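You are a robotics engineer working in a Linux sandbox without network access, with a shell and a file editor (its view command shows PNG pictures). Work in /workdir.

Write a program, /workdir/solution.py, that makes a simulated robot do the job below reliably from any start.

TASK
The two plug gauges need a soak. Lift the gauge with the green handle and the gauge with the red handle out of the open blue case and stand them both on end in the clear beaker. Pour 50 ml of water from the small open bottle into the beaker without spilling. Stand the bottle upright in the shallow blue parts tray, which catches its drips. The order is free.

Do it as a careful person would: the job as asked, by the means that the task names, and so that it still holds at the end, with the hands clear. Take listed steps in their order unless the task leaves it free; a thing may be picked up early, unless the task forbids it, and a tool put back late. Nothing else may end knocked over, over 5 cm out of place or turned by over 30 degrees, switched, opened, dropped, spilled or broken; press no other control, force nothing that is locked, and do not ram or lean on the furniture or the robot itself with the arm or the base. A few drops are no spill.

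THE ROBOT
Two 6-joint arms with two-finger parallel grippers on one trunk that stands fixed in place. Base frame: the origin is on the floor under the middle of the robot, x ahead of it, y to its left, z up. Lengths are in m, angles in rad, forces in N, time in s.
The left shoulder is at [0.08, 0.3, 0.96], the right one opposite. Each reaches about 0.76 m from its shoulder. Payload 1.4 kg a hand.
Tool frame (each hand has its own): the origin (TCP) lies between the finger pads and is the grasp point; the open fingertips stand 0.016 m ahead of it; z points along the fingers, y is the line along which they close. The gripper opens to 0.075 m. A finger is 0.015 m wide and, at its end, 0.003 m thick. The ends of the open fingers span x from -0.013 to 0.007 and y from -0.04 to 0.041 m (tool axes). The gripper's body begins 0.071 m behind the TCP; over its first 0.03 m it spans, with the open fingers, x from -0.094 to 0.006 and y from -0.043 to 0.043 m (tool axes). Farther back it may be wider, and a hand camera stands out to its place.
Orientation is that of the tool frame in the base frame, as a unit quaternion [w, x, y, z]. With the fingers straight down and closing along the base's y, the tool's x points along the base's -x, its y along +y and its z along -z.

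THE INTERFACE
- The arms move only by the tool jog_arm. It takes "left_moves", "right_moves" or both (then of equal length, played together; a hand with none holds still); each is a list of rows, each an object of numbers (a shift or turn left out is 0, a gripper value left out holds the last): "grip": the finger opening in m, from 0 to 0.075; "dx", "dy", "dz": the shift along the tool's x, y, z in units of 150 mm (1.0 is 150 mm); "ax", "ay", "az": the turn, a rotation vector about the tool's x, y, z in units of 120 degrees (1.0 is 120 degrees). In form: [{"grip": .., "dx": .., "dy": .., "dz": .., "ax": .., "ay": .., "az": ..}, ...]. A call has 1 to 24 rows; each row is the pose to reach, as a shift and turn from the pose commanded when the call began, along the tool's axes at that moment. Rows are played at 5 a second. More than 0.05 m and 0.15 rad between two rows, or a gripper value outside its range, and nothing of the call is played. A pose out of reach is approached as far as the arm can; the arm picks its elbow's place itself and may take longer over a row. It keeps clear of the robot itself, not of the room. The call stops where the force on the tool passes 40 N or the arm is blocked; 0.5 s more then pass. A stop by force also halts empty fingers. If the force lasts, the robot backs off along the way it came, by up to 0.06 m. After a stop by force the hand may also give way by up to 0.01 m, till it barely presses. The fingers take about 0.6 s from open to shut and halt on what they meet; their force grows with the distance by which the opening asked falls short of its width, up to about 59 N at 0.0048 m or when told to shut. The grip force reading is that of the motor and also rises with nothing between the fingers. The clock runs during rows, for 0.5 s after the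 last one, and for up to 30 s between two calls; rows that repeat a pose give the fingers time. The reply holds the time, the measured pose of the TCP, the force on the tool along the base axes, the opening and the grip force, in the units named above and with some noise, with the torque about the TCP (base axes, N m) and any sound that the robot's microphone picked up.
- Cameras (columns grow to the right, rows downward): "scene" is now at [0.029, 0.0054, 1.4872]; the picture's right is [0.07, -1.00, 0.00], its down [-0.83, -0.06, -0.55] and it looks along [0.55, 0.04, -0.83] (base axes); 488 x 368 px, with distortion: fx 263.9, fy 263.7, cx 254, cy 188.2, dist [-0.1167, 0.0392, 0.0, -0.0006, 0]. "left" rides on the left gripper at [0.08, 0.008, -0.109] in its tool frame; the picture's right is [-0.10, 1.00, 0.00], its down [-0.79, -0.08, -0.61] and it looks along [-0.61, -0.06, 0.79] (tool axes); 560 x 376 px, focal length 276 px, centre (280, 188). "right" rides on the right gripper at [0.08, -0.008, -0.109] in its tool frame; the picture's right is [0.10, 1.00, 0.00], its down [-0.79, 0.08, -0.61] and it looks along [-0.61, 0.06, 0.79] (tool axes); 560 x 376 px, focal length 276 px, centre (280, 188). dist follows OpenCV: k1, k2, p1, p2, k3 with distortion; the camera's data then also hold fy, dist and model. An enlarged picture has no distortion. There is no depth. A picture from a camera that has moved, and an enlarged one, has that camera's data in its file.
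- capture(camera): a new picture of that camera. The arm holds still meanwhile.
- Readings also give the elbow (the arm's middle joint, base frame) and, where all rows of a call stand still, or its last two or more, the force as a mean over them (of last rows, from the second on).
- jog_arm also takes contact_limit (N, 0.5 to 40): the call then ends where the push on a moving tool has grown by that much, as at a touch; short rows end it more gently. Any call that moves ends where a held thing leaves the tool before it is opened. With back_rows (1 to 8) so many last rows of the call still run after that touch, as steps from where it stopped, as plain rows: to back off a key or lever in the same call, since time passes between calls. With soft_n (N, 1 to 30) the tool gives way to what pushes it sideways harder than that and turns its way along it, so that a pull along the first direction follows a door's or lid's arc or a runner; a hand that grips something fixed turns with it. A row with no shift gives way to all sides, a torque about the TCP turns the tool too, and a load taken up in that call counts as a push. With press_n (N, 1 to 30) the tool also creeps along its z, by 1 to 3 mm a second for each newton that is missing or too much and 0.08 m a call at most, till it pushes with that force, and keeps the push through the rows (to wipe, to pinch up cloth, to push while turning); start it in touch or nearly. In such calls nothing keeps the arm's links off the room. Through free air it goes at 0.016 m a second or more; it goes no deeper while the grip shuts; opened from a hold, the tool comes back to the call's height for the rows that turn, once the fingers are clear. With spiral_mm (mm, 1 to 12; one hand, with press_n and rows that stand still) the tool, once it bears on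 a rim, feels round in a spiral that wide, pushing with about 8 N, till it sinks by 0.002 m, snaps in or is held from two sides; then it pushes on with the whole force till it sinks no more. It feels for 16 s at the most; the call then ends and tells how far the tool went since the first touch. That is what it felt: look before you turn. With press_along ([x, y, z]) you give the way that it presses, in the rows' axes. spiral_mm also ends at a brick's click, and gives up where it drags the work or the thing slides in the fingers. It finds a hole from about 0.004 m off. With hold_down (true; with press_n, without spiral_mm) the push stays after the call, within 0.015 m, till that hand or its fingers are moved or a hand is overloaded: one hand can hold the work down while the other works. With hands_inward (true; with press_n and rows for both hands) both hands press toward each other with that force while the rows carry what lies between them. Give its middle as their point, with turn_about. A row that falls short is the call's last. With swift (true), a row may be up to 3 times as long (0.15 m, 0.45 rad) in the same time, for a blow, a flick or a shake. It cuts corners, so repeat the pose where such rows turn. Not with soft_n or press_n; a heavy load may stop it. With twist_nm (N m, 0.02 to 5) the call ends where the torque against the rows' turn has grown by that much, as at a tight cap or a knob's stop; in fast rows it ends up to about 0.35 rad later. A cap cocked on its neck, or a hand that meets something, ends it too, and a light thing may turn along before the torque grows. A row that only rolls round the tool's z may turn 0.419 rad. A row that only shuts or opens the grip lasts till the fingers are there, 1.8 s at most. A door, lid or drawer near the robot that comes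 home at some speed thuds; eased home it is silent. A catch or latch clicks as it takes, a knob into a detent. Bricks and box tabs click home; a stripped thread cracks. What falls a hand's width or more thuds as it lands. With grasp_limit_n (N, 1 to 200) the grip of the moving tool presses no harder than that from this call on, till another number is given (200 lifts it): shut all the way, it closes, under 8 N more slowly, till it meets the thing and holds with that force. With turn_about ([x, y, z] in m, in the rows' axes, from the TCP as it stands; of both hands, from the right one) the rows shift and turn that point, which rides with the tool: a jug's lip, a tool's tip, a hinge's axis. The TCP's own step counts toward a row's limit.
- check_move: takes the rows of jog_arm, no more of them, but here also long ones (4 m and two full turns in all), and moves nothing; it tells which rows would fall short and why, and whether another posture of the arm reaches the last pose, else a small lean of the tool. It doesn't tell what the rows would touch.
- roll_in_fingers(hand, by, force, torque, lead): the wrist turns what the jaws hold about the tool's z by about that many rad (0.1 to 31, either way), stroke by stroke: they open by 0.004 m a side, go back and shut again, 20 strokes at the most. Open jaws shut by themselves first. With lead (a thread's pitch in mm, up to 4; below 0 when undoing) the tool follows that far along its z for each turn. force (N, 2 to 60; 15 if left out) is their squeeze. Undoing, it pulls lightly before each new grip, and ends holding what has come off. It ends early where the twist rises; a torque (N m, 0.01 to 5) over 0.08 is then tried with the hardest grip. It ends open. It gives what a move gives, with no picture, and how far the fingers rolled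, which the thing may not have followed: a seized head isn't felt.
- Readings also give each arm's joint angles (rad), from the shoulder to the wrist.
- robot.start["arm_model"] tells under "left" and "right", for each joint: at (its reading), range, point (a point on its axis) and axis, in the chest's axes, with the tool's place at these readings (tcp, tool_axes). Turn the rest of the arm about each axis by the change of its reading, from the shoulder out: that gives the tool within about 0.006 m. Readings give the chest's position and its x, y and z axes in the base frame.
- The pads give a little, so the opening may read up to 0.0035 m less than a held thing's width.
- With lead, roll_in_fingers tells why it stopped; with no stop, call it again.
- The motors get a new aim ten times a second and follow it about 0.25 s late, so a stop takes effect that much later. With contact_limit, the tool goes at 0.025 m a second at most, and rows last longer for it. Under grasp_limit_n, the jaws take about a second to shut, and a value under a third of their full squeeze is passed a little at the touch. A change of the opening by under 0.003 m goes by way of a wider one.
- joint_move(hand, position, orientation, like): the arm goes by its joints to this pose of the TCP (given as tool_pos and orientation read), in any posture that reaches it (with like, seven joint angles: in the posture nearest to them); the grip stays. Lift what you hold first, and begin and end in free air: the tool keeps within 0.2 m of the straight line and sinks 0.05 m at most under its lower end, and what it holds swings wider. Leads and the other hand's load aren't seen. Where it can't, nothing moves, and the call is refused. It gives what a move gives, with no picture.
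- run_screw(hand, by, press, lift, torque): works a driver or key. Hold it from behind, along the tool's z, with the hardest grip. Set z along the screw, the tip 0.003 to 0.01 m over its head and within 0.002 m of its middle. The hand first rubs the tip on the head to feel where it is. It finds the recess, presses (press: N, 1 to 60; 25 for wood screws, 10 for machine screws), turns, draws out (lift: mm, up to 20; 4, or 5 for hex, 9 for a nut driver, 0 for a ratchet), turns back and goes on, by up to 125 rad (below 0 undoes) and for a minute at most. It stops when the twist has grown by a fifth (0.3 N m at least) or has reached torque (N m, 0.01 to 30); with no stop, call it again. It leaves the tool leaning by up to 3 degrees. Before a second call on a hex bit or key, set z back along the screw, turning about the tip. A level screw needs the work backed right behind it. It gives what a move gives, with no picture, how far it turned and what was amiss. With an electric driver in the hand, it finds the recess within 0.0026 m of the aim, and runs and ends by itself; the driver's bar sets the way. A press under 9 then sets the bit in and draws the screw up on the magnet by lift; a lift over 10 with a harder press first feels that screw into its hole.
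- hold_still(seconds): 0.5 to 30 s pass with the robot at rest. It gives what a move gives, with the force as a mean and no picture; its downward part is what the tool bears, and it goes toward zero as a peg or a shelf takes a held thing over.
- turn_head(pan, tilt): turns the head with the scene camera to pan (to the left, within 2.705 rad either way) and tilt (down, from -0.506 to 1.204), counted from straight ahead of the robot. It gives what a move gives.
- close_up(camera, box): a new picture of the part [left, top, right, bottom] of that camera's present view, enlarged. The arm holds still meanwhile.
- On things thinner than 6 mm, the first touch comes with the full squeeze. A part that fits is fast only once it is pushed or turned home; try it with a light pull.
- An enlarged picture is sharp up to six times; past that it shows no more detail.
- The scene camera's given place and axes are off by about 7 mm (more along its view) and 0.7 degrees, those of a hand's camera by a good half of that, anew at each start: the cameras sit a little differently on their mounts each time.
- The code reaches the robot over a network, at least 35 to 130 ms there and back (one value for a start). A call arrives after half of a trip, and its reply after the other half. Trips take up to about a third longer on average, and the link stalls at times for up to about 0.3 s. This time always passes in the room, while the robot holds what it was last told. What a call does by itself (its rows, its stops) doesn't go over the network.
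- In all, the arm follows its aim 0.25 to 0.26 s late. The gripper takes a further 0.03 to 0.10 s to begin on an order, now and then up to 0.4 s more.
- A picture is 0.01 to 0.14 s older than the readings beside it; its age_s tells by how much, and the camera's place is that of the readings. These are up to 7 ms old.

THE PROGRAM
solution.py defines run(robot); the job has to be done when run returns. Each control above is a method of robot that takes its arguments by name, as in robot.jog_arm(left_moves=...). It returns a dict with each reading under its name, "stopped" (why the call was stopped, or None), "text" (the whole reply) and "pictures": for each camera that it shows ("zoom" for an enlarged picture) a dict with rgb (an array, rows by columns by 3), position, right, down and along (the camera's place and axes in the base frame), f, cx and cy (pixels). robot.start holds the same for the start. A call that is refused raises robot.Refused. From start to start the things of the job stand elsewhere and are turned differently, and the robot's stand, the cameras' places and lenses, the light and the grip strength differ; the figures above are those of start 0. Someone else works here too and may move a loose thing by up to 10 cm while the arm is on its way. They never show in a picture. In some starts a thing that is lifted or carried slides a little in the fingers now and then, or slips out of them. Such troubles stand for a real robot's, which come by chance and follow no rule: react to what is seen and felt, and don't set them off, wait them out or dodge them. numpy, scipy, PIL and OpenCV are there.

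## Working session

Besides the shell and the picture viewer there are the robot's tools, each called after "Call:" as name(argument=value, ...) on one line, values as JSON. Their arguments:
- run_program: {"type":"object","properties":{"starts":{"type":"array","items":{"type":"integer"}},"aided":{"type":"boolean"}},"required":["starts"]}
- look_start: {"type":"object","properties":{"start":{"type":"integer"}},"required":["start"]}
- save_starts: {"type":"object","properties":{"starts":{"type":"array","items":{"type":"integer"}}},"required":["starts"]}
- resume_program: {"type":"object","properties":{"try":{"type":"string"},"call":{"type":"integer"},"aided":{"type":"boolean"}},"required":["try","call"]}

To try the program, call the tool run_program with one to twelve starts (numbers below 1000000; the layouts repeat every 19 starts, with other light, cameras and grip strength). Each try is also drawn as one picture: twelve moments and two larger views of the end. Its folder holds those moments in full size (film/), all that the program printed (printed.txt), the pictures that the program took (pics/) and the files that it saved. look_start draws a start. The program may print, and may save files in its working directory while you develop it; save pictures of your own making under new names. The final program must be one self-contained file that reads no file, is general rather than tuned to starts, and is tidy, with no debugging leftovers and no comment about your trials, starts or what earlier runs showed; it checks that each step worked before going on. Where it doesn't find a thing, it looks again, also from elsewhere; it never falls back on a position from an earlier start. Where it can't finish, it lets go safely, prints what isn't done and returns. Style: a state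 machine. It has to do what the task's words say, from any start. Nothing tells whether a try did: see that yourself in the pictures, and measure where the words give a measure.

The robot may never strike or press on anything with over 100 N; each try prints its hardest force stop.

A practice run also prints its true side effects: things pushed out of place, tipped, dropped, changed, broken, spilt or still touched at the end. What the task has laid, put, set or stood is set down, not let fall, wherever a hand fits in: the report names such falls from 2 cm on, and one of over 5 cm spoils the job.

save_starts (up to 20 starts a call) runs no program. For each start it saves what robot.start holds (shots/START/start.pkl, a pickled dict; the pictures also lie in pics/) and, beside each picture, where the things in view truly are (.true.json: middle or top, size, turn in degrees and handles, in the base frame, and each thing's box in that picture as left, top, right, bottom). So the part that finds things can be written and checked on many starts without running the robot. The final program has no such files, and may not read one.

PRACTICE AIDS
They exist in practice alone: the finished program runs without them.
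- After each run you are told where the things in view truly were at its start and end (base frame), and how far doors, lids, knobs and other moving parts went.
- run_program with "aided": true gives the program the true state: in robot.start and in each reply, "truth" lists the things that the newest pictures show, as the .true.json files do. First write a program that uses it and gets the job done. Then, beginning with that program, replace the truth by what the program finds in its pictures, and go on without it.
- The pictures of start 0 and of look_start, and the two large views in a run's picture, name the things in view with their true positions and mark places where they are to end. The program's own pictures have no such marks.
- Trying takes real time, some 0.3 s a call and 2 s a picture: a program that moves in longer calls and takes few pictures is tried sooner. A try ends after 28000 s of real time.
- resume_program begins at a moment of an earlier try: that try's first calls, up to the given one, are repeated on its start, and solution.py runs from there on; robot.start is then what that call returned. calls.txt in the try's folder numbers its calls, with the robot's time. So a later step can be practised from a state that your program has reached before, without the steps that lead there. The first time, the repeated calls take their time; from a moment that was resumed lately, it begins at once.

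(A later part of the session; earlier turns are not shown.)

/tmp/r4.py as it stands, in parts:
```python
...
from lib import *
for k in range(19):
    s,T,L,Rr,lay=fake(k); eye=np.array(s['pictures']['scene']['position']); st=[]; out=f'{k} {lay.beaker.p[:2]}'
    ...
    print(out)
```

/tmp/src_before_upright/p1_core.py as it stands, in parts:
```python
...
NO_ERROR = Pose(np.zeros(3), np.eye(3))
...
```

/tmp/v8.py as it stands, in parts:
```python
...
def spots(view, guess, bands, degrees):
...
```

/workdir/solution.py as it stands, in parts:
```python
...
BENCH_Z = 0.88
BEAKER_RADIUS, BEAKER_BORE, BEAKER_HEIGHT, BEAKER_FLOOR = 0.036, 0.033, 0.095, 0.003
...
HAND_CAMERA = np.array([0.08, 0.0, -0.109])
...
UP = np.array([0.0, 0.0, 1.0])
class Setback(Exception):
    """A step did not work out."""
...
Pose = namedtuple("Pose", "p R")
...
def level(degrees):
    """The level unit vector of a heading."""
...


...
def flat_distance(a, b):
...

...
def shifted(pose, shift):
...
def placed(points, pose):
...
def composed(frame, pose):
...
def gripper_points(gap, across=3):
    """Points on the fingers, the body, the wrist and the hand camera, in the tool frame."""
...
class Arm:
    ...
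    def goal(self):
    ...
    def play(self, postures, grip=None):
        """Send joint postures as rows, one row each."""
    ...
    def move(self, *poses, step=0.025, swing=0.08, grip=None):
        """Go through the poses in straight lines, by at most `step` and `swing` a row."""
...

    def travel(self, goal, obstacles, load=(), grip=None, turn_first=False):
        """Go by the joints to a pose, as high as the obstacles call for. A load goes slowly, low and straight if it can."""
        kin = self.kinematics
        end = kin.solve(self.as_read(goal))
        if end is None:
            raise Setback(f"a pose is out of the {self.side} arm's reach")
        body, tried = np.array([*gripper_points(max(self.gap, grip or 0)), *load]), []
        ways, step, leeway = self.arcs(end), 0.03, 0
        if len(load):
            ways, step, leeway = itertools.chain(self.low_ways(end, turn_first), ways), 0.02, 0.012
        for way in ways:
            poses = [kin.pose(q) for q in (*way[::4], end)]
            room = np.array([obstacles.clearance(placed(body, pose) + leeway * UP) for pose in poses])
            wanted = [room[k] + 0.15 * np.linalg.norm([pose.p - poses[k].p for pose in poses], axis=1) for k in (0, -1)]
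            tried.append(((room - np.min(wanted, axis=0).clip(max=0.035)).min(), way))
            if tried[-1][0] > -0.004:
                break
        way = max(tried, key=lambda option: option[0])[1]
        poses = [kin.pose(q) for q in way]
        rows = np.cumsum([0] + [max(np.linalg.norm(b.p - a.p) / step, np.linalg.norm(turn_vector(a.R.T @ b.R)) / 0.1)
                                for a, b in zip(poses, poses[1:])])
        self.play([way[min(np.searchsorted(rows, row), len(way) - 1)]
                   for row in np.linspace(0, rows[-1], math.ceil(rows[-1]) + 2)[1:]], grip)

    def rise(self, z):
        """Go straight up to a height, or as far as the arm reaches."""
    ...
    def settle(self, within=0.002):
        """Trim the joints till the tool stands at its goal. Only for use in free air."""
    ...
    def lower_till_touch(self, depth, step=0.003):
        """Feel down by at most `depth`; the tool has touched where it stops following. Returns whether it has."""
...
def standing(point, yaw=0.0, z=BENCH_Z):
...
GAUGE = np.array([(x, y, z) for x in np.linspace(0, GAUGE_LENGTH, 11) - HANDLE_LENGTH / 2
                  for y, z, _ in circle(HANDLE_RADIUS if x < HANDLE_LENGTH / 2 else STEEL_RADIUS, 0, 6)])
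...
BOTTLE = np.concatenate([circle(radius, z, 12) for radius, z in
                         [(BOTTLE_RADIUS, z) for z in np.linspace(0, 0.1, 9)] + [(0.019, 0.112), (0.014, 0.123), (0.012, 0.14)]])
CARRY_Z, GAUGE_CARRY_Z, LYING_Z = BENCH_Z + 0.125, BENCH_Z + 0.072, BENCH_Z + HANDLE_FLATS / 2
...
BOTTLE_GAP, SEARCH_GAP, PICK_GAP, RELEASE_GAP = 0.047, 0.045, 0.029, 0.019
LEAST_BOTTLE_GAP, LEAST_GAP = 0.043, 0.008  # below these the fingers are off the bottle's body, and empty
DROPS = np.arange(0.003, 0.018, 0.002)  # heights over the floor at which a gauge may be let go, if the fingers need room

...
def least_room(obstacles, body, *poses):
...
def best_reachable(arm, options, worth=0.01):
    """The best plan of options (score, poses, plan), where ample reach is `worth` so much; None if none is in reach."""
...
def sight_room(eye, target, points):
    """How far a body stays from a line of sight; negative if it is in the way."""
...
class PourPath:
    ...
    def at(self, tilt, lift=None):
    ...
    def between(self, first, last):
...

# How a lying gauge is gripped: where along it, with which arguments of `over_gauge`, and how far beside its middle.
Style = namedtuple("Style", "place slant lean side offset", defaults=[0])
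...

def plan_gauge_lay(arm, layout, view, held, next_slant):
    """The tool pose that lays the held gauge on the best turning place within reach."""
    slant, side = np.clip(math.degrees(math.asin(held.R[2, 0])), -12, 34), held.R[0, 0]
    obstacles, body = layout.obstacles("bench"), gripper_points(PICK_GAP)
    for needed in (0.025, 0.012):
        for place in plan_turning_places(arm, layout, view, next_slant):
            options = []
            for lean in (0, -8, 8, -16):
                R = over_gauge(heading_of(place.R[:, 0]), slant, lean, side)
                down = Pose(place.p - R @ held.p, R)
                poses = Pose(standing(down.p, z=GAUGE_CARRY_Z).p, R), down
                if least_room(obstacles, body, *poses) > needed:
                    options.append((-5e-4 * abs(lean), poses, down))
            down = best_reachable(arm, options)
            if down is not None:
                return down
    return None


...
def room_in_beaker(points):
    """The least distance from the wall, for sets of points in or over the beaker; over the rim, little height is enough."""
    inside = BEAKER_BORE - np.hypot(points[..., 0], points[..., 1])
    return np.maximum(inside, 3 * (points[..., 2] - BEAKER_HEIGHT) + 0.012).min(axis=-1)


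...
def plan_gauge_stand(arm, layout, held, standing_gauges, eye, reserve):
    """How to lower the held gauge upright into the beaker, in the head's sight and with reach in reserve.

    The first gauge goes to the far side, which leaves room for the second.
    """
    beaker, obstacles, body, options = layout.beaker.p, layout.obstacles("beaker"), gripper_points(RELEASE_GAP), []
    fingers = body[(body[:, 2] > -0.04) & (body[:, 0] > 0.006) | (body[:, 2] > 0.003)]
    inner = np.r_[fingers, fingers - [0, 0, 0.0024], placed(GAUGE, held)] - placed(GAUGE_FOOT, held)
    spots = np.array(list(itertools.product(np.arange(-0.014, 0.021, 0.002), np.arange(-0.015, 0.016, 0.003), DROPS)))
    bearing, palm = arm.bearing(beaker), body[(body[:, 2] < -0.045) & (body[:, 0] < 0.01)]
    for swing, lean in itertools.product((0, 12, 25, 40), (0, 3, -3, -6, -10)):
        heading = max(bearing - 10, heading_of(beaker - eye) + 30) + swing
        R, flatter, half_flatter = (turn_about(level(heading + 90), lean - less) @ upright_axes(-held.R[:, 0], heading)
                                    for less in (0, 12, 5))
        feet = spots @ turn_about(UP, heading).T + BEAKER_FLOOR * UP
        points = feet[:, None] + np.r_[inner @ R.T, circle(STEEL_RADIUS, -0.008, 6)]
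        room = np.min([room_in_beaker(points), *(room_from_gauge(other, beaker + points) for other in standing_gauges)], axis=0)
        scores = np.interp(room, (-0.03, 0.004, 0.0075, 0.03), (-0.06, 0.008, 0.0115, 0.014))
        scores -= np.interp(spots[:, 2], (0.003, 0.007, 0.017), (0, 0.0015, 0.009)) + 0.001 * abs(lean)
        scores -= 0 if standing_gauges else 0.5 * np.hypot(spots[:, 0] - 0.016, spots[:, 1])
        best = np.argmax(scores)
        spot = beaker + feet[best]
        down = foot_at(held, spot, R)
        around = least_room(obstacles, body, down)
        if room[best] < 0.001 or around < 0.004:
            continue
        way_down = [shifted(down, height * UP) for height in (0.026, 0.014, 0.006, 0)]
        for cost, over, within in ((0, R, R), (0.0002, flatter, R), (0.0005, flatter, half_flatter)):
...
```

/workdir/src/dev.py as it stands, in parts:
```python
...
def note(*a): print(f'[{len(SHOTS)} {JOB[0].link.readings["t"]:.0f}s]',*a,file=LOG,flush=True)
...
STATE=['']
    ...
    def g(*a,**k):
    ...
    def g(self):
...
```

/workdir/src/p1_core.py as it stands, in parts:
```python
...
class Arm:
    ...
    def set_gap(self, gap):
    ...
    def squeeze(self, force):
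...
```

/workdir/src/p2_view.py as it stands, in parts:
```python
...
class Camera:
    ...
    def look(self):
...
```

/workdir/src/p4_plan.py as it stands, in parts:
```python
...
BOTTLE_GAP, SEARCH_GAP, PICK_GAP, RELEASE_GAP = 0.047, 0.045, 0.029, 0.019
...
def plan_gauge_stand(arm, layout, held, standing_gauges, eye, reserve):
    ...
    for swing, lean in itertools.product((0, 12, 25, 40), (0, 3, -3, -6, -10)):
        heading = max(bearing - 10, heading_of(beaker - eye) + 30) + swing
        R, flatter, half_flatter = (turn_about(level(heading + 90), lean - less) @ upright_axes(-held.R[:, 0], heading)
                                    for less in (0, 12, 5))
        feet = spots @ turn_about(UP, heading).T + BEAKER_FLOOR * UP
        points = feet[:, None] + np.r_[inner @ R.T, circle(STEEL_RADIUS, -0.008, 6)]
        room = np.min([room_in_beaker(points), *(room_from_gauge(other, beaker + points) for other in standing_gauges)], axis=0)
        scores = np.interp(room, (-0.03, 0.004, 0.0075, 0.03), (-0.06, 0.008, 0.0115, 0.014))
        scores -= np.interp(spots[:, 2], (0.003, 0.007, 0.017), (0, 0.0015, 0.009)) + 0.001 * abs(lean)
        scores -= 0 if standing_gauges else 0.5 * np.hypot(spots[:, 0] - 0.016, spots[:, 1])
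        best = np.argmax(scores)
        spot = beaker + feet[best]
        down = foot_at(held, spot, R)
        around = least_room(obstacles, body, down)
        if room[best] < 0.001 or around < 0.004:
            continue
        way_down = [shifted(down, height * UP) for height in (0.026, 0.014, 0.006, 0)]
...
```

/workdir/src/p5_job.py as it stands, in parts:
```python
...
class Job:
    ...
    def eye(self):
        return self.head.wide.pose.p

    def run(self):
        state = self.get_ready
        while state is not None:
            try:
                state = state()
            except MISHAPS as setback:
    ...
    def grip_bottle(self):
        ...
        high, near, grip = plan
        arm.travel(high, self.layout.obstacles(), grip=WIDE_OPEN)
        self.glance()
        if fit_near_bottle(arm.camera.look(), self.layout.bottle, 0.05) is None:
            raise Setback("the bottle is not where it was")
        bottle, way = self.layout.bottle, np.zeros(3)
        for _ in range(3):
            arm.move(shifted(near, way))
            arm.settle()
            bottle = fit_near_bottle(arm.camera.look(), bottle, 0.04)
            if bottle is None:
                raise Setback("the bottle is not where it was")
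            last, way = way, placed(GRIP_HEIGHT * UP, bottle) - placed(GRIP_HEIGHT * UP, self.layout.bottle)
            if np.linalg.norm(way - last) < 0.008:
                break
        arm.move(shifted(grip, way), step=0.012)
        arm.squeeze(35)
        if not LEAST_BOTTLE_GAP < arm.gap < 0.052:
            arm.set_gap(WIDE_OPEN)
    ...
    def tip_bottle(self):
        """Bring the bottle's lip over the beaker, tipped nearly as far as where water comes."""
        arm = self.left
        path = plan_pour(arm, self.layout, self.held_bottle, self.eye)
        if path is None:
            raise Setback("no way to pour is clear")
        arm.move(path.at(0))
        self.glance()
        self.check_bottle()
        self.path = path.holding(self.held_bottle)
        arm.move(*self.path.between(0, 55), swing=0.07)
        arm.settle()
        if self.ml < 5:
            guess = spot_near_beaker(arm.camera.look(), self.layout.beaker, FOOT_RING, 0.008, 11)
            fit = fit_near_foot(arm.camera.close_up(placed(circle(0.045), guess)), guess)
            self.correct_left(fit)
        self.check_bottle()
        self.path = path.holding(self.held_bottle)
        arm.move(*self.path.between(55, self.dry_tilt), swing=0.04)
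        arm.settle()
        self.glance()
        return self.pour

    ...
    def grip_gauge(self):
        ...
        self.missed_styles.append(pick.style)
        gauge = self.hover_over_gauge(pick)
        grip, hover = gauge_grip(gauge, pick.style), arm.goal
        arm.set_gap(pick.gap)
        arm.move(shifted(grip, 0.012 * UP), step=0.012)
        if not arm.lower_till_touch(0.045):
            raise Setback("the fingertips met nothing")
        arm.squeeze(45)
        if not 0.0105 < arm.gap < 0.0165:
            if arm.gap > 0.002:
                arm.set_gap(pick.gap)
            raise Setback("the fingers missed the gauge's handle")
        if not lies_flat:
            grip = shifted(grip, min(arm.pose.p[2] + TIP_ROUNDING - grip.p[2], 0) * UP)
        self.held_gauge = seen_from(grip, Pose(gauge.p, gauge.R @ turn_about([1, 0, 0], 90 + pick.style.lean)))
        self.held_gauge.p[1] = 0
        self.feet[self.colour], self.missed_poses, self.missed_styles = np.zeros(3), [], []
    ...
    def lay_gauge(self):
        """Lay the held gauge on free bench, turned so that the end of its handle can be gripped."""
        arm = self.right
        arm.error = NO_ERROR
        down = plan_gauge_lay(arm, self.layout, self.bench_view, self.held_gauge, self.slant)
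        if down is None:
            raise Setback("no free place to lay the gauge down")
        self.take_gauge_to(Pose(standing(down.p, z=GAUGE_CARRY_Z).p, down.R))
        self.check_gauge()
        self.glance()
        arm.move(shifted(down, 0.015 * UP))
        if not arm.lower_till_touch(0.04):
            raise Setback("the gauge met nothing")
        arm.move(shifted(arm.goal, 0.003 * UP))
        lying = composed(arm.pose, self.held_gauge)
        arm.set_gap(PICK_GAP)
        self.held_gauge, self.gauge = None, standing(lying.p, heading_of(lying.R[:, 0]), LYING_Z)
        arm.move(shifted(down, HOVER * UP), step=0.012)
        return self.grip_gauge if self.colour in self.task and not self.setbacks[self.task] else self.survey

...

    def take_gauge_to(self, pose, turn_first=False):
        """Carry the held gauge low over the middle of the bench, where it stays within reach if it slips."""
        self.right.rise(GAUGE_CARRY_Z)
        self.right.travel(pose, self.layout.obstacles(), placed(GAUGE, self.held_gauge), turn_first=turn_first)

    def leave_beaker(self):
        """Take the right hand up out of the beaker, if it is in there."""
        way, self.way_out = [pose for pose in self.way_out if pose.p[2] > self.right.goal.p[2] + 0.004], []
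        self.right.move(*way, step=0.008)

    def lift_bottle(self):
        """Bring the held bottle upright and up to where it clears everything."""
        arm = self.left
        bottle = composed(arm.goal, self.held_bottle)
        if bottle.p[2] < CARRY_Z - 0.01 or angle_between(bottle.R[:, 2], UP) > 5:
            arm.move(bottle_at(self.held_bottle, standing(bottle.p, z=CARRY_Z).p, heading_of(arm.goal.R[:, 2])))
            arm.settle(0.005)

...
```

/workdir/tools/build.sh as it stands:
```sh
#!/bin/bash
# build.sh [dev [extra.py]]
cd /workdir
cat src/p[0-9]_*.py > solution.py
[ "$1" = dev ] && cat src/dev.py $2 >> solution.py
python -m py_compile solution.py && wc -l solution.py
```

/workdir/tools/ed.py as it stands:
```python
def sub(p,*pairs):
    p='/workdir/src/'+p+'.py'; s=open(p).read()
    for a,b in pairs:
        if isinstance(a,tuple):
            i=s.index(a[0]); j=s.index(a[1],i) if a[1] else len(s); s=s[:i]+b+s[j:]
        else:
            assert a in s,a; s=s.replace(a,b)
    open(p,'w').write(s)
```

```bash
cd /workdir && cp -r src /tmp/src_044 && cat > /tmp/e3.py <<'E'
exec(open('/workdir/tools/ed.py').read())
sub('p1_core',
 ('''    def travel(self, goal, obstacles, load=(), grip=None, turn_first=False):
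        """Go by the joints to a pose, as high as the obstacles call for. A load goes slowly, low and straight if it can."""
''','''    def route(self, goal, obstacles, gap, load=(), turn_first=False):
        """Postures that lead to a pose, as high as the obstacles call for. A load goes slowly, low and straight if it can."""
'''),
 ("gripper_points(max(self.gap, grip or 0)), *load]","gripper_points(gap), *load]"),
 ('''        self.play([way[min(np.searchsorted(rows, row), len(way) - 1)]
                   for row in np.linspace(0, rows[-1], math.ceil(rows[-1]) + 2)[1:]], grip)
''','''        return [way[min(np.searchsorted(rows, row), len(way) - 1)]
                for row in np.linspace(0, rows[-1], math.ceil(rows[-1]) + 2)[1:]]

    def travel(self, goal, obstacles, grip=None):
        self.play(self.route(goal, obstacles, max(self.gap, grip or 0)), grip)
'''))
sub('p4_plan',
 ('''    """The least distance from the wall, for sets of points in or over the beaker; over the rim, little height is enough."""''',
  '''    """The least distance from the wall, for sets of points that are meant to be in or over the beaker."""'''),
 (" - BEAKER_HEIGHT) + 0.012).min(axis=-1)"," - BEAKER_HEIGHT)).min(axis=-1)"),
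 ("np.arange(-0.014, 0.021, 0.002), np.arange(-0.015","np.arange(-0.015, 0.02, 0.002), np.arange(-0.015"),
 ("0.5 * np.hypot(spots[:, 0] - 0.016, spots[:, 1])","1.2 * np.hypot(spots[:, 0] - 0.019, spots[:, 1])"),
 ("LEAST_BOTTLE_GAP, LEAST_GAP = 0.043, 0.008  # below these the fingers are off the bottle's body, and empty\n",
  "LEAST_BOTTLE_GAP, LEAST_HANDLE_GAP = 0.043, 0.0105  # below these the fingers are off the bottle's body, off a gauge's handle\n"
  "LEAST_GAP = 0.008  # and below this they are empty\n"),
 ('''# How a lying gauge is gripped:''','''def plan_foot_look(arm, layout, path, tilt):
    """A pose near one of a pour path, in which the bottle does not hide the beaker's foot from the hand's camera."""
    start, obstacles, options = path.at(tilt), layout.obstacles(), []
    for aside, back in itertools.product((0, 0.015, 0.03, 0.045), (0, 0.02, 0.04)):
        pose = shifted(start, aside * (level(path.toward + 90) + 0.3 * UP) - back * level(path.toward))
        sight = sight_room(placed(HAND_CAMERA, pose), layout.beaker.p, placed(BOTTLE, composed(pose, path.held)))
        if least_room(obstacles, path.body, pose) > 0.025:
            options.append((min(sight, 0.028) - 0.1 * (aside + back), [pose], pose))
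    return best_reachable(arm, options, 0.005) or start


# How a lying gauge is gripped:'''),
 ('''def plan_gauge_lay(arm, layout, view, held, next_slant):''','''def plan_gauge_lay(arm, layout, view, held, next_slant, carry_z):'''),
 ("poses = Pose(standing(down.p, z=GAUGE_CARRY_Z).p, R), down","poses = Pose(standing(down.p, z=carry_z).p, R), down"))
sub('p5_job',
 ('''        return self.head.wide.pose.p
''','''        return self.head.wide.pose.p

    @property
    def droop(self):
        """How much lower than reckoned the held gauge may hang: it dangles if the fingers have slid onto its steel."""
        return 0.06 if self.right.gap < LEAST_HANDLE_GAP else 0
'''),
 ('''        arm.settle()
        if self.ml < 5:
''','''        if self.ml < 5:
            arm.move(plan_foot_look(arm, self.layout, self.path, 55), step=0.015)
            arm.settle()
'''),
 ("arm.move(*self.path.between(55, self.dry_tilt), swing=0.04)","arm.move(self.path.at(55), *self.path.between(55, self.dry_tilt), step=0.015, swing=0.04)"),
 ("if not 0.0105 < arm.gap < 0.0165:","if not LEAST_HANDLE_GAP < arm.gap < 0.0165:"),
 ('''        arm = self.right
        arm.error = NO_ERROR
        down = plan_gauge_lay(arm, self.layout, self.bench_view, self.held_gauge, self.slant)''',
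  '''        arm, carry_z = self.right, GAUGE_CARRY_Z + self.droop
        arm.error = NO_ERROR
        down = plan_gauge_lay(arm, self.layout, self.bench_view, self.held_gauge, self.slant, carry_z)'''),
 ("self.take_gauge_to(Pose(standing(down.p, z=GAUGE_CARRY_Z).p, down.R))","self.take_gauge_to(Pose(standing(down.p, z=carry_z).p, down.R))"),
 ('''        arm.move(shifted(down, 0.015 * UP))
        if not arm.lower_till_touch(0.04):''','''        arm.move(shifted(down, (0.015 + self.droop) * UP))
        if not arm.lower_till_touch(0.04 + self.droop):'''),
 (('    def take_gauge_to(','    def leave_beaker('),'''    def take_gauge_to(self, pose, turn_first=False):
        """Carry the held gauge low over the middle of the bench, where it stays within reach if it slips.

        Over the case it goes in short legs, since a gauge that has come to dangle would catch on the wall.
        """
        arm, droop = self.right, self.droop
        arm.rise(GAUGE_CARRY_Z + droop)
        route = arm.route(pose, self.layout.obstacles(), arm.gap, placed(GAUGE, self.held_gauge), turn_first)
        while route:
            if self.droop > droop:
                raise Setback("the gauge's handle slipped out of the fingers")
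            over_case = flat_distance(arm.goal.p, self.layout.case.p) < 0.14 and arm.goal.p[2] < BENCH_Z + 0.115
            leg = route[:2] if over_case else route
            arm.play(leg)
            route = route[len(leg):]

'''))
E
python /tmp/e3.py && tools/build.sh && awk 'length>130' solution.py; grep -n "\.travel(" src/p5_job.py | cut -c1-140; python /tmp/r4.py | cut -c1-150; cat src/x_gauges.py
```

```text
2088 solution.py
149:        arm.travel(high, self.layout.obstacles(), grip=WIDE_OPEN)
315:        arm.travel(pose, self.layout.obstacles(), grip=WIDE_OPEN)
400:                arm.travel(Pose(place, pointing(arm.bearing(place), 85)), self.layout.obstacles())
542:                arm.travel(goal, self.layout.obstacles())
549:            arm.travel(plan_above(arm, self.layout, hover), self.layout.obstacles(), grip=SEARCH_GAP)
553:            arm.travel(hover, self.layout.obstacles(), grip=SEARCH_GAP)
0 [ 0.528 -0.005] | sl 34 41/34 foot [19  0  6] lean 0 c 10.3 gap [] 0.8s | sl 34 41/34 foot [ 1  0 10] lean 0 c 4.6 gap [5.1] 3.5s
1 [0.46  0.067] | sl 30 49/30 foot [19  0  6] lean 0 c 6.2 gap [] 0.8s | sl 34 49/34 foot [ 1  0 10] lean 0 c 4.6 gap [5.1] 3.5s
2 [0.474 0.017] | sl 30 45/30 foot [19  0  6] lean 0 c 6.2 gap [] 0.7s | sl 34 45/34 foot [ 1  0 10] lean 0 c 4.6 gap [5.1] 3.5s
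3 [0.418 0.053] | sl 30 49/30 foot [19  0  6] lean 0 c 6.2 gap [] 0.7s | sl 34 49/34 foot [ 1  0 10] lean 0 c 4.6 gap [5.1] 3.5s
4 [0.61  0.029] | sl 30 56/30 foot [19  0  6] lean 0 c 6.2 gap [] 0.8s | sl 34 56/34 foot [ 1  0 10] lean 0 c 4.6 gap [5.1] 3.4s
5 [0.44  0.096] | sl 30 53/30 foot [19  0  6] lean 0 c 6.2 gap [] 0.8s | sl 34 53/34 foot [ 1  0 10] lean 0 c 4.6 gap [5.1] 3.6s
6 [ 0.464 -0.003] | sl 30 53/30 foot [19  0  6] lean 0 c 6.2 gap [] 0.8s | sl 34 53/34 foot [ 1  0 10] lean 0 c 4.6 gap [5.1] 3.4s
7 [0.514 0.028] | sl 34 32/34 foot [19  0  6] lean 0 c 10.3 gap [] 0.7s | sl 34 32/34 foot [ 1  0 10] lean 0 c 4.6 gap [5.1] 3.3s
8 [0.43  0.063] | sl 30 46/30 foot [19  0  6] lean 0 c 6.2 gap [] 0.7s | sl 34 46/34 foot [ 1  0 10] lean 0 c 4.6 gap [5.1] 3.2s
9 [0.414 0.074] | sl 30 49/30 foot [19  0  6] lean 0 c 6.2 gap [] 0.7s | sl 34 49/34 foot [ 1  0 10] lean 0 c 4.6 gap [5.1] 3.3s
10 [0.574 0.095] | sl 30 37/30 foot [19  0  6] lean 0 c 6.2 gap [] 0.9s | sl 34 37/34 foot [ 1  0 10] lean 0 c 4.6 gap [5.1] 3.4s
11 [ 0.531 -0.01 ] | sl 34 52/34 foot [19  0  6] lean 0 c 10.3 gap [] 0.7s | sl 34 52/34 foot [ 1  0 10] lean 0 c 4.6 gap [5.1] 3.2s
12 [0.475 0.012] | sl 30 44/30 foot [19  0  6] lean 0 c 6.2 gap [] 0.7s | sl 34 44/34 foot [ 1  0 10] lean 0 c 4.6 gap [5.1] 3.1s
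13 [0.601 0.108] | sl 26 53/26 foot [19  0  8] lean 0 c 4.2 gap [] 0.9s | sl 26 53/26 foot [-3  0 18] lean 0 c 5.4 gap [9.0] 3.4s
14 [0.515 0.001] | sl 30 40/30 foot [19  0  6] lean 0 c 6.2 gap [] 0.6s | sl 34 40/34 foot [ 1  0 10] lean 0 c 4.6 gap [5.1] 3.4s
15 [0.531 0.013] | sl 30 57/30 foot [19  0  6] lean 0 c 6.2 gap [] 0.7s | sl 34 57/34 foot [ 1  0 10] lean 0 c 4.6 gap [5.1] 3.3s
16 [ 0.554 -0.009] | sl 30 40/30 foot [19  0  6] lean 0 c 6.2 gap [] 0.6s | sl 34 40/34 foot [ 1  0 10] lean 0 c 4.6 gap [5.1] 3.4s
17 [0.552 0.027] | sl 30 55/30 foot [19  0  6] lean 0 c 6.2 gap [] 0.7s | sl 34 55/34 foot [ 1  0 10] lean 0 c 4.6 gap [5.1] 3.3s
18 [0.552 0.065] | sl 30 49/30 foot [19  0  6] lean 0 c 6.2 gap [] 0.8s | sl 34 49/34 foot [ 1  0 10] lean 0 c 4.6 gap [5.1] 3.5s
def DEV(j):
    j.setbacks['pour']=j.setbacks['stand the bottle']=99
```

```bash
cd /workdir && cat > /tmp/e4.py <<'E'
exec(open('/workdir/tools/ed.py').read())
sub('p4_plan',("(0.003, 0.007, 0.017), (0, 0.0015, 0.009))","(0.003, 0.007, 0.011, 0.017), (0, 0.0015, 0.0045, 0.016))"))
E
python /tmp/e4.py; sed 's/for k in range(19)/for k in (4,10,11,13)/' /tmp/r4.py > /tmp/r5.py; python /tmp/r5.py
cat > src/x_steel.py <<'E'
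def DEV(j):
    # grip the first gauge by its steel, to exercise the path for a dangling gauge
    j.setbacks['pour']=j.setbacks['stand the bottle']=j.setbacks['stand the green gauge']=99
    once=[1]; take=j.take_gauge_to
    def take2(pose,turn_first=False):
        if once and STATE[0]=='lay_gauge':
            once.pop(); arm=j.right; top=arm.goal; g=composed(arm.pose,j.held_gauge)
            arm.lower_till_touch(0.06); arm.move(shifted(arm.goal,0.003*UP)); arm.set_gap(PICK_GAP)
            arm.move(shifted(arm.goal,0.015*UP)); arm.move(shifted(arm.goal,0.03*g.R[:,0])); arm.lower_till_touch(0.04); arm.squeeze(45)
            arm.move(shifted(top,0.03*g.R[:,0])); arm.camera.look()
            raise Setback('regripped by the steel')
        take(pose,turn_first); note('taken',j.right.pose.p,j.right.gap,j.droop)
    j.take_gauge_to=take2
E
tools/build.sh dev src/x_steel.py
```

```text
4 [0.61  0.029] | sl 30 56/30 foot [19  0  6] lean 0 c 6.2 gap [] 0.9s | sl 34 56/34 foot [ 1  0 10] lean 0 c 4.6 gap [5.1] 3.6s
10 [0.574 0.095] | sl 30 37/30 foot [19  0  6] lean 0 c 6.2 gap [] 0.9s | sl 34 37/34 foot [ 1  0 10] lean 0 c 4.6 gap [5.1] 3.5s
11 [ 0.531 -0.01 ] | sl 34 52/34 foot [19  0  6] lean 0 c 10.3 gap [] 0.8s | sl 34 52/34 foot [ 1  0 10] lean 0 c 4.6 gap [5.1] 3.7s
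13 [0.601 0.108] | sl 26 53/26 foot [19  0  8] lean 0 c 4.2 gap [] 1.1s | sl 26 53/26 foot [ 1  0 14] lean 0 c 2.9 gap [5.1] 3.9s
2201 solution.py
```

Call:
run_program(starts=[7,15], aided=true)

```text
start 7: the program ran to its end; ended at 210 s after 180 calls; force stops 0; side effects: none; picture: runs/045_start7/film.png
truly, at the start (base frame, m): green plug gauge middle [0.541, -0.15, 0.89], turned 180.0 degrees; sample beaker middle [0.514, 0.028, 0.927], turned -173.0 degrees; red plug gauge middle [0.491, -0.15, 0.89], turned 180.0 degrees; small water bottle middle [0.608, 0.267, 0.95], turned -166.0 degrees; parts tray top [0.435, 0.218, 0.884], turned 84.0 degrees; blue parts tray middle [0.435, 0.218, 0.889], turned 84.0 degrees; water bottle cap middle [0.45, 0.45, 0.887], turned -180.0 degrees; gauge case catch middle [0.449, -0.128, 0.905], slid to 0.022 (shut 0.0, open 0.022); blue gauge case middle [0.519, -0.15, 0.894], turned -180.0 degrees; gauge case lid middle [0.606, -0.151, 0.971], turned to 105.0 degrees (shut 0.0, open 105.0); belt speed dial middle [0.545, 0.59, 0.946], turned to 0.0 degrees (shut -90.0, open 90.0)
truly, at the end (base frame, m): green plug gauge middle [0.541, -0.15, 0.89], turned 180.0 degrees; sample beaker middle [0.514, 0.028, 0.927], turned -173.0 degrees; red plug gauge middle [0.52, 0.042, 0.924], turned 110.0 degrees; small water bottle middle [0.608, 0.267, 0.95], turned -166.0 degrees; parts tray top [0.435, 0.218, 0.884], turned 84.0 degrees; belt emergency stop middle [0.455, 0.59, 0.961], slid to 0.0 (shut 0.0, open 0.008); water bottle cap middle [0.45, 0.45, 0.887], turned -180.0 degrees; belt speed dial middle [0.545, 0.59, 0.946], turned to 0.0 degrees (shut -90.0, open 90.0); blue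 parts tray middle [0.435, 0.218, 0.889], turned 84.0 degrees; right lane switch middle [0.545, 0.685, 0.943], turned to 0.0 degrees (shut -45.0, open 45.0); gauge case catch middle [0.449, -0.127, 0.905], slid to 0.022 (shut 0.0, open 0.022)
truly, parts that move: gauge case catch slides from 0 (shut) to 22 (open) mm: 22 at the start, 22 to 22 on the way, 22 at the end; gauge case lid turns from 0 (shut) to 105 (open) degrees: 105 at the start, 105 to 105 on the way, 105 at the end; belt speed dial turns from -90 (shut) to 90 (open) degrees: 0 at the start, 0 to 0 on the way, 0 at the end; right lane switch turns from -45 (shut) to 45 (open) degrees: 0 at the start, 0 to 0 on the way, 0 at the end; belt emergency stop slides from 0 (shut) to 8 (open) mm: 0 at the start, 0 to 0 on the way, 0 at the end
Setback in 'stand the red gauge': regripped by the steel
0 ml are in the beaker. Not done: pour, stand the bottle, stand the green gauge.

start 15: the program ran to its end; ended at 205 s after 194 calls; force stops 0; side effects: none; picture: runs/045_start15/film.png
truly, at the start (base frame, m): green plug gauge middle [0.491, -0.2, 0.89], turned 180.0 degrees; sample beaker middle [0.531, 0.013, 0.927], turned 104.0 degrees; red plug gauge middle [0.441, -0.2, 0.89], turned 180.0 degrees; small water bottle middle [0.493, 0.139, 0.95], turned 125.0 degrees; parts tray top [0.39, 0.275, 0.884], turned 3.0 degrees; blue parts tray middle [0.39, 0.275, 0.889], turned 3.0 degrees; water bottle cap middle [0.4, 0.4, 0.887], turned -180.0 degrees; belt emergency stop middle [0.405, 0.54, 0.961], slid to 0.0 (shut 0.0, open 0.008); belt speed dial middle [0.495, 0.54, 0.946], turned to 0.0 degrees (shut -90.0, open 90.0); gauge case catch middle [0.399, -0.178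, 0.905], slid to 0.022 (shut 0.0, open 0.022); blue gauge case middle [0.469, -0.2, 0.894], turned -180.0 degrees; gauge case lid middle [0.556, -0.201, 0.971], turned to 105.0 degrees (shut 0.0, open 105.0)
truly, at the end (base frame, m): green plug gauge middle [0.499, -0.198, 0.89], turned -179.0 degrees; sample beaker middle [0.523, 0.015, 0.927], turned 100.0 degrees; red plug gauge middle [0.526, 0.035, 0.924], turned 123.0 degrees; small water bottle middle [0.493, 0.139, 0.95], turned 125.0 degrees; parts tray top [0.39, 0.275, 0.884], turned 3.0 degrees; belt emergency stop middle [0.405, 0.54, 0.961], slid to 0.0 (shut 0.0, open 0.008); water bottle cap middle [0.4, 0.4, 0.887], turned -180.0 degrees; belt speed dial middle [0.495, 0.54, 0.946], turned to 0.0 degrees (shut -90.0, open 90.0); blue parts tray middle [0.39, 0.275, 0.889], turned 3.0 degrees; right lane switch middle [0.495, 0.635, 0.943], turned to 0.0 degrees (shut -45.0, open 45.0); left lane switch middle [0.495, 0.715, 0.943], turned to 0.0 degrees (shut -45.0, open 45.0); gauge case catch middle [0.408, -0.177, 0.905], slid to 0.022 (shut 0.0, open 0.022); blue gauge case middle [0.479, -0.198, 0.894], turned -179.0 degrees
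truly, parts that move: belt emergency stop slides from 0 (shut) to 8 (open) mm: 0 at the start, 0 to 0 on the way, 0 at the end; belt speed dial turns from -90 (shut) to 90 (open) degrees: 0 at the start, 0 to 0 on the way, 0 at the end; gauge case catch slides from 0 (shut) to 22 (open) mm: 22 at the start, 22 to 22 on the way, 22 at the end; gauge case lid turns from 0 (shut) to 105 (open) degrees: 105 at the start, 105 to 105 on the way, 105 at the end; right lane switch turns from -45 (shut) to 45 (open) degrees: 0 at the start, 0 to 0 on the way, 0 at the end; left lane switch turns from -45 (shut) to 45 (open) degrees: 0 at the start, 0 to 0 on the way, 0 at the end
Setback in 'stand the red gauge': regripped by the steel
0 ml are in the beaker. Not done: pour, stand the bottle, stand the green gauge.
```

```bash
cd /workdir && sed -n '14,200p' runs/045_start15/log.txt | grep -v -E "fit_standing_bottle|inspect_beaker|fit_foot_ring|fit_near_gauge" | cut -c1-190; grep -A22 "== carry_gauge" runs/045_start7/log.txt | cut -c1-190
```

```text
[11 16s] plan_slant 30
[11 16s] == grip_gauge stand the red gauge
[11 16s] plan_pick (0.02, 0, 0, -1, 0) (0.053, 0.035, 0.029)
[14 32s] set_gap right 0.0291 short [ 0.3 -1.4 -0.7] beaker [0.5305 0.0149]
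[14 40s] lower_till_touch True at [ 0.4373 -0.2064  0.8982] lag -0.9 pressing [-1.3 -1.8  8. ] steps [2.3 3.5 2.9 2.8 0.3 0.1 0.2]
[14 41s] squeeze right 0.0139 short [-3.9 -1.2  7.6]
[15 42s] fit_held_gauge [-0.8  0.  -0.4] 0.5deg 0.79 end [44.8  0.1  9.5] slant 0 est-true [ 8.9  2.6 -1.7] lean 90 true tilt 30 z [0.916, 0.935] at [ -92.5 -214.9]
[15 42s] == lay_gauge stand the red gauge
[15 58s] lower_till_touch True at [ 0.4363 -0.2065  0.8979] lag -0.4 pressing [-2.3 -1.9  8.6] steps [ 5.6  3.5  0.3  2.9  3.7  2.1  3.8  2.3  4.2  2.2  3.5  1.4  0.1  0.3 -0. ]
[15 60s] set_gap right 0.0287 short [ 0.7 -1.6  6.4] beaker [0.5305 0.0149]
[15 68s] lower_till_touch True at [ 0.4391 -0.2362  0.8982] lag 0.5 pressing [-1.8 -1.7  8.9] steps [2.5 3.7 3.  0.2 0.1 0.1]
[15 70s] squeeze right 0.0085 short [-4.9 -1.   8.3]
[16 70s] SETBACK regripped by the steel
[16 70s] == recover stand the red gauge
[16 72s] == survey look round
[16 81s] taken [ 0.4977 -0.401   0.9974] 0.0085 0.06
[20 81s] == lay_gauge stand the red gauge
[20 88s] taken [ 0.4231 -0.3646  1.0117] 0.0085 0.06
[21 88s] fit_held_gauge [-13.8   0.    1. ] 0.7deg 0.53 end [58.6 -0.7  9.5] slant 0 est-true [22.2 22.3 -0.5] lean 90 true tilt 20 z [0.993, 1.013] at [-123.5 -415.9]
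[22 118s] lower_till_touch True at [ 0.4248 -0.3669  0.8946] lag -0.9 pressing [-0.3 -4.   7.6] steps [1.4 2.8 2.7 2.5 3.7 2.4 3.7 5.1 2.1 2.4 3.  3.4 2.6 3.9 2.9 3.  3.1 3.6 3.5 2.2 3.3 2.6
[22 120s] set_gap right 0.0287 short [ 6.4 -4.7  7.1] beaker [0.5305 0.0149]
[22 121s] == survey stand the red gauge
[26 128s] == seek_gauge stand the red gauge
[28 128s] find_resting_gauge red in case [ -74.3 -211.6    6.2] 67 pitch 0 est-true [3.4 5.4 0.2]
[29 128s] find_resting_gauge green in case [20.6 12.7  9.7] -89 pitch 0 est-true [ 2.6  1.9 -0.3]
[29 128s] plan_slant 30
[29 128s] == grip_gauge stand the red gauge
[29 128s] plan_pick (-0.0245, 30, 0, 1, 0) (0.035, 0.035, 0.029)
[32 141s] set_gap right 0.0286 short [ 3.2 -2.2 -1.3] beaker [0.5305 0.0149]
[32 148s] lower_till_touch True at [ 0.3983 -0.4346  0.898 ] lag 0.8 pressing [ 1.8 -1.4  8.9] steps [4.  2.7 2.2 0.2 0.5 0.3]
[32 150s] squeeze right 0.0139 short [ 0.1 -0.4  9. ]
[33 151s] fit_held_gauge [-0.4  0.   0.6] 0.9deg 0.75 end [-2.3  1.   8.9] slant 30 est-true [11.1 13.1  3.6] lean 90 true tilt 30 z [0.907, 0.928] at [-118.5 -418.9]
[33 151s] == post_watch stand the red gauge
[33 151s] plan_watch -56/56
[37 156s] fit_near_rim 0.64 el 27 rim off [-0.4 -2.3 -1.5]
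[37 156s] learn_error [-0.9 -6.9 15.9] [ 1.1 -1.1  0. ] scene off [-10.6  -4.2   0. ]
[40 156s] == carry_gauge stand the red gauge
[40 156s] plan_gauge_stand 70/30 /30 /18 score 15.3 room 4.2 [] foot [19.  -0.2  6. ] lean 0
[40 168s] taken [0.5202 0.0046 1.082 ] 0.0139 0
[40 168s] == aim_gauge stand the red gauge
[41 168s] fit_held_gauge [-0.5  0.  -0.7] 0.6deg 0.54 end [-2.8  0.1  8.6] slant 30 est-true [15.5  2.4 -5.1] lean 12 true tilt 101 z [1.007, 1.09] at [-9.5  8.1]
[44 168s] cross_sights shares [np.float64(0.56), np.float64(0.94)] discord 2.9 lean [ 1.7 12.3]
[44 168s] sight_gauge 72/18 by 14.3 error [-11.3  -2.2   4.6] [0.7 2.1 0.5] est-true [ 2.6  0.8 -0.4]
[44 168s] plan_gauge_stand 70/30 /30 /30 score 15.9 room 4.6 [] foot [19.  -0.1  6. ] lean 0
[44 172s] creep off [-0.8 -0.8 -1.8] lag [-0.6 -2.7 -1.7] elbow 0.88
[45 172s] fit_held_gauge [ 0.3  0.  -0.5] 0.8deg 0.68 end [-2.5 -0.1  8.8] slant 30 est-true [ 1.8 -0.5  0.9] lean 1 true tilt 91 z [1.0, 1.081] at [ 4.5 17.1]
[48 172s] cross_sights shares [np.float64(0.94), np.float64(0.96)] discord 3.0 lean [-0.4  0.2]
[48 172s] sight_gauge 71/30 by 2.3 error [-10.   -2.3   2.4] [1.6 3.  0.5] est-true [ 2.5 -0.1 -1.3]
[48 172s] plan_gauge_stand 70/30 /30 /18 score 15.7 room 4.5 [] foot [19.  -0.2  6. ] lean 0
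[48 175s] creep off [ 0.5 -0.5  0.5] lag [ 0.8 -0.7 -5.2] elbow 1.34
[49 175s] fit_held_gauge [-0.3 -0.   0.7] 1.2deg 0.54 end [-2.8  0.   8.6] slant 30 est-true [ 4.3 -1.5 -2.2] lean 12 true tilt 101 z [1.004, 1.086] at [-1.5 11.1]
[52 175s] cross_sights shares [np.float64(0.58), np.float64(0.86)] discord 3.6 lean [ 2.4 11.9]
[52 175s] sight_gauge 71/18 by 2.4 error [-11.8  -1.8   3.3] [2.3 2.9 0.5] est-true [ 2.6 -0.5 -1.1]
[52 175s] plan_gauge_stand 70/30 /30 /18 score 15.7 room 4.6 [] foot [19.  0.  6.] lean 0
[52 175s] == stand_gauge stand the red gauge
[52 180s] creep off [ 0.8 -1.6 -3.5] lag [ 0.6 -2.6 -3.3] elbow 1.14
[55 180s] cross_sights shares [np.float64(0.94), np.float64(0.9)] discord 0.9 lean [ 0.1 -1.2]
[55 180s] sight_gauge 69/31 by 3.7 error [-10.3  -3.3   1.3] [1.4 2.4 0.5] est-true [ 1.5 -0.2 -1.5]
[55 185s] creep off [-1.6 -0.5 -2.1] lag [-2.2 -1.1 -1.7] elbow 1.38
[55 188s] set_gap right 0.0186 short [-2.  -0.7 -2.4] beaker [0.5227 0.017 ]
[55 193s] == survey stand the red gauge
[59 204s] find_standing_gauge red foot [ 3.3 19.7  4. ] top [ 3.3 19.7 84. ] lean 0 est-true [-0.1  1.7 -0. ] true tilt 90 z [0.884, 0.964] at [ 3.3 18. ]
[59 204s] == finish look round
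[40 161s] == carry_gauge stand the red gauge
[40 161s] plan_gauge_stand 56/30 /30 /30 score 15.4 room 3.9 [] foot [19.   0.4  6. ] lean 0
[40 174s] taken [0.5361 0.0405 1.083 ] 0.0134 0
[40 174s] == aim_gauge stand the red gauge
[41 174s] fit_held_gauge [-1.6 -0.   0. ] 0.0deg 0.69 end [-3.5 -1.8  8.3] slant 30 est-true [-18.9  -3.4  10. ] lean 0 true tilt 89 z [0.991, 1.072] at [34.  18.2]
[44 174s] cross_sights shares [np.float64(0.92), np.float64(0.96)] discord 2.2 lean [-0.6 -0.6]
[44 174s] sight_gauge 56/31 by 22.8 error [ 20.6   3.3 -11.1] [-0.4  1.  -0. ] est-true [ 1.  -0.4 -1.3]
[44 174s] plan_gauge_stand 56/30 /30 /30 score 14.7 room 3.9 [] foot [19.   0.4  8. ] lean 0
[44 178s] creep off [-1.2 -0.5  2.8] lag [ 1.8 -3.4 -8. ] elbow 1.07
[45 178s] fit_held_gauge [-0.1  0.  -0.4] 0.1deg 0.64 end [-3.5 -2.3  8.3] slant 30 est-true [ 1.  -0.5 -0.3] lean 1 true tilt 89 z [1.006, 1.087] at [ 8.  15.2]
[48 178s] cross_sights shares [np.float64(0.92), np.float64(0.96)] discord 0.9 lean [-0.2 -1.4]
[48 178s] sight_gauge 56/31 by 0.5 error [ 20.    4.  -11.6] [-1.1  0.5 -0. ] est-true [ 0.8 -0.4 -1.7]
[48 178s] plan_gauge_stand 56/30 /30 /30 score 14.2 room 3.7 [] foot [19.   0.4  8. ] lean 0
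[48 178s] == stand_gauge stand the red gauge
[48 183s] creep off [-1.2 -0.3  0.2] lag [  0.2  -2.2 -10.7] elbow 1.32
[51 183s] cross_sights shares [np.float64(0.91), np.float64(0.92)] discord 0.8 lean [-1.  -1.5]
[51 183s] sight_gauge 56/32 by 3.3 error [ 18.1   6.5 -13.1] [-1.4  0.5  0. ] est-true [ 0.5 -0.1 -1.6]
[51 188s] creep off [-0.7 -0.1  0.6] lag [-1.4 -3.1 -6.5] elbow 1.54
[51 192s] set_gap right 0.0184 short [-1.1 -2.8 -7.9] beaker [0.512  0.0278]
[51 197s] == survey stand the red gauge
[55 208s] find_standing_gauge red foot [ 8.  13.9  4. ] top [ 8.  13.9 84. ] lean 0 est-true [ 0.  -0.4 -0. ] true tilt 90 z [0.884, 0.964] at [ 8.  14.2]
[55 208s] inspect_beaker ml 0.0 case [ 0.533 -0.148] tray [0.452 0.227] bottle [0.629 0.276] beaker [0.528 0.032]
[55 208s] == finish look round
```

```bash
cd /workdir; ls; wc -l src/*.py; grep -n "LEAST_GAP\|0.019\|slant" src/p*.py | head -60
```

```text
__pycache__
pics
runs
shots
solution.py
src
start0
tools
view
   165 src/base0.py
   100 src/dev.py
   458 src/p1_core.py
   197 src/p2_view.py
   409 src/p3_find.py
   390 src/p4_plan.py
   634 src/p5_job.py
    12 src/x_aim.py
    72 src/x_bench.py
    36 src/x_drop.py
    27 src/x_fric.py
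     2 src/x_gauges.py
    16 src/x_look.py
    22 src/x_probe.py
    51 src/x_rel.py
    11 src/x_rim.py
    15 src/x_side.py
    13 src/x_steel.py
    26 src/x_stream.py
    12 src/x_survey.py
    15 src/x_watch.py
  2683 total
src/p1_core.py:5:Lengths are in m; angles are in rad, except headings, pitches and slants, which are in degrees.
src/p1_core.py:35:# The gripper in its tool frame: rows of (z, x of the finger's slanted edge, finger thickness).
src/p3_find.py:141:    strip = np.stack(np.meshgrid(np.linspace(0.007, 0.019, 7), np.linspace(-0.007, 0.007, 15), [0]), axis=-1)[:, :, 0]
src/p4_plan.py:6:                         [(BOTTLE_RADIUS, z) for z in np.linspace(0, 0.1, 9)] + [(0.019, 0.112), (0.014, 0.123), (0.012, 0.14)]])
src/p4_plan.py:9:BOTTLE_GAP, SEARCH_GAP, PICK_GAP, RELEASE_GAP = 0.047, 0.045, 0.029, 0.019
src/p4_plan.py:11:LEAST_GAP = 0.008  # and below this they are empty
src/p4_plan.py:190:Style = namedtuple("Style", "place slant lean side offset", defaults=[0])
src/p4_plan.py:195:def over_gauge(heading, slant, lean, side):
src/p4_plan.py:196:    """Tool axes for a lying gauge: the fingers slant toward its steel end, and side 1 has the camera at that end."""
src/p4_plan.py:198:    R = pointing(heading, 90 - slant) @ turn_about(UP, 180 * (side > 0))
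src/p4_plan.py:204:    place, slant, lean, side, offset = style
src/p4_plan.py:205:    R = over_gauge(heading_of(gauge.R[:, 0]), slant, lean, side)
src/p4_plan.py:209:def end_styles(slant):
src/p4_plan.py:210:    return [Style(0.0025 - HANDLE_LENGTH / 2, slant, lean, 1) for lean in (0, -8, 8, -15, 15)]
src/p4_plan.py:216:STRADDLES = [(PICK_GAP, 0), (0.023, 0), (PICK_GAP, 0.004), (PICK_GAP, -0.004), (0.019, 0)]
src/p4_plan.py:238:        cost = 1.5e-4 * abs(style.lean) + 7e-5 * abs(style.slant) - 0.1 * min(style.place, 0) + 0.002 * repeats
src/p4_plan.py:255:def plan_turning_places(arm, layout, view, slant):
src/p4_plan.py:274:    for styles in (end_styles(slant)[:1], end_styles(slant)[1:]):
src/p4_plan.py:278:def plan_gauge_lay(arm, layout, view, held, next_slant, carry_z):
src/p4_plan.py:280:    slant, side = np.clip(math.degrees(math.asin(held.R[2, 0])), -12, 34), held.R[0, 0]
src/p4_plan.py:283:        for place in plan_turning_places(arm, layout, view, next_slant):
src/p4_plan.py:286:                R = over_gauge(heading_of(place.R[:, 0]), slant, lean, side)
src/p4_plan.py:363:        scores -= 0 if standing_gauges else 1.2 * np.hypot(spots[:, 0] - 0.019, spots[:, 1])
src/p4_plan.py:383:def plan_slant(arm, layout, standing_gauges, eye):
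src/p4_plan.py:384:    """The slant of the fingers to a gauge with which it is best stood in the beaker."""
src/p4_plan.py:385:    def score(slant):
src/p4_plan.py:387:        held = seen_from(gauge_grip(gauge, end_styles(slant)[0]), gauge)
src/p5_job.py:32:        self.held_gauge = self.colour = self.gauge = self.neighbour = self.slant = None
src/p5_job.py:118:        if self.left.gap < LEAST_GAP:
src/p5_job.py:120:        if self.right.gap < LEAST_GAP:
src/p5_job.py:250:                self.slant = plan_slant(self.right, self.layout, self.standing.values(), self.eye)
src/p5_job.py:261:        at_end = lies_flat and plan_pick(arm, layout, self.gauge, end_styles(self.slant), self.neighbour)
src/p5_job.py:291:        down = plan_gauge_lay(arm, self.layout, self.bench_view, self.held_gauge, self.slant, carry_z)
src/p5_job.py:514:        if self.right.gap < LEAST_GAP:
```

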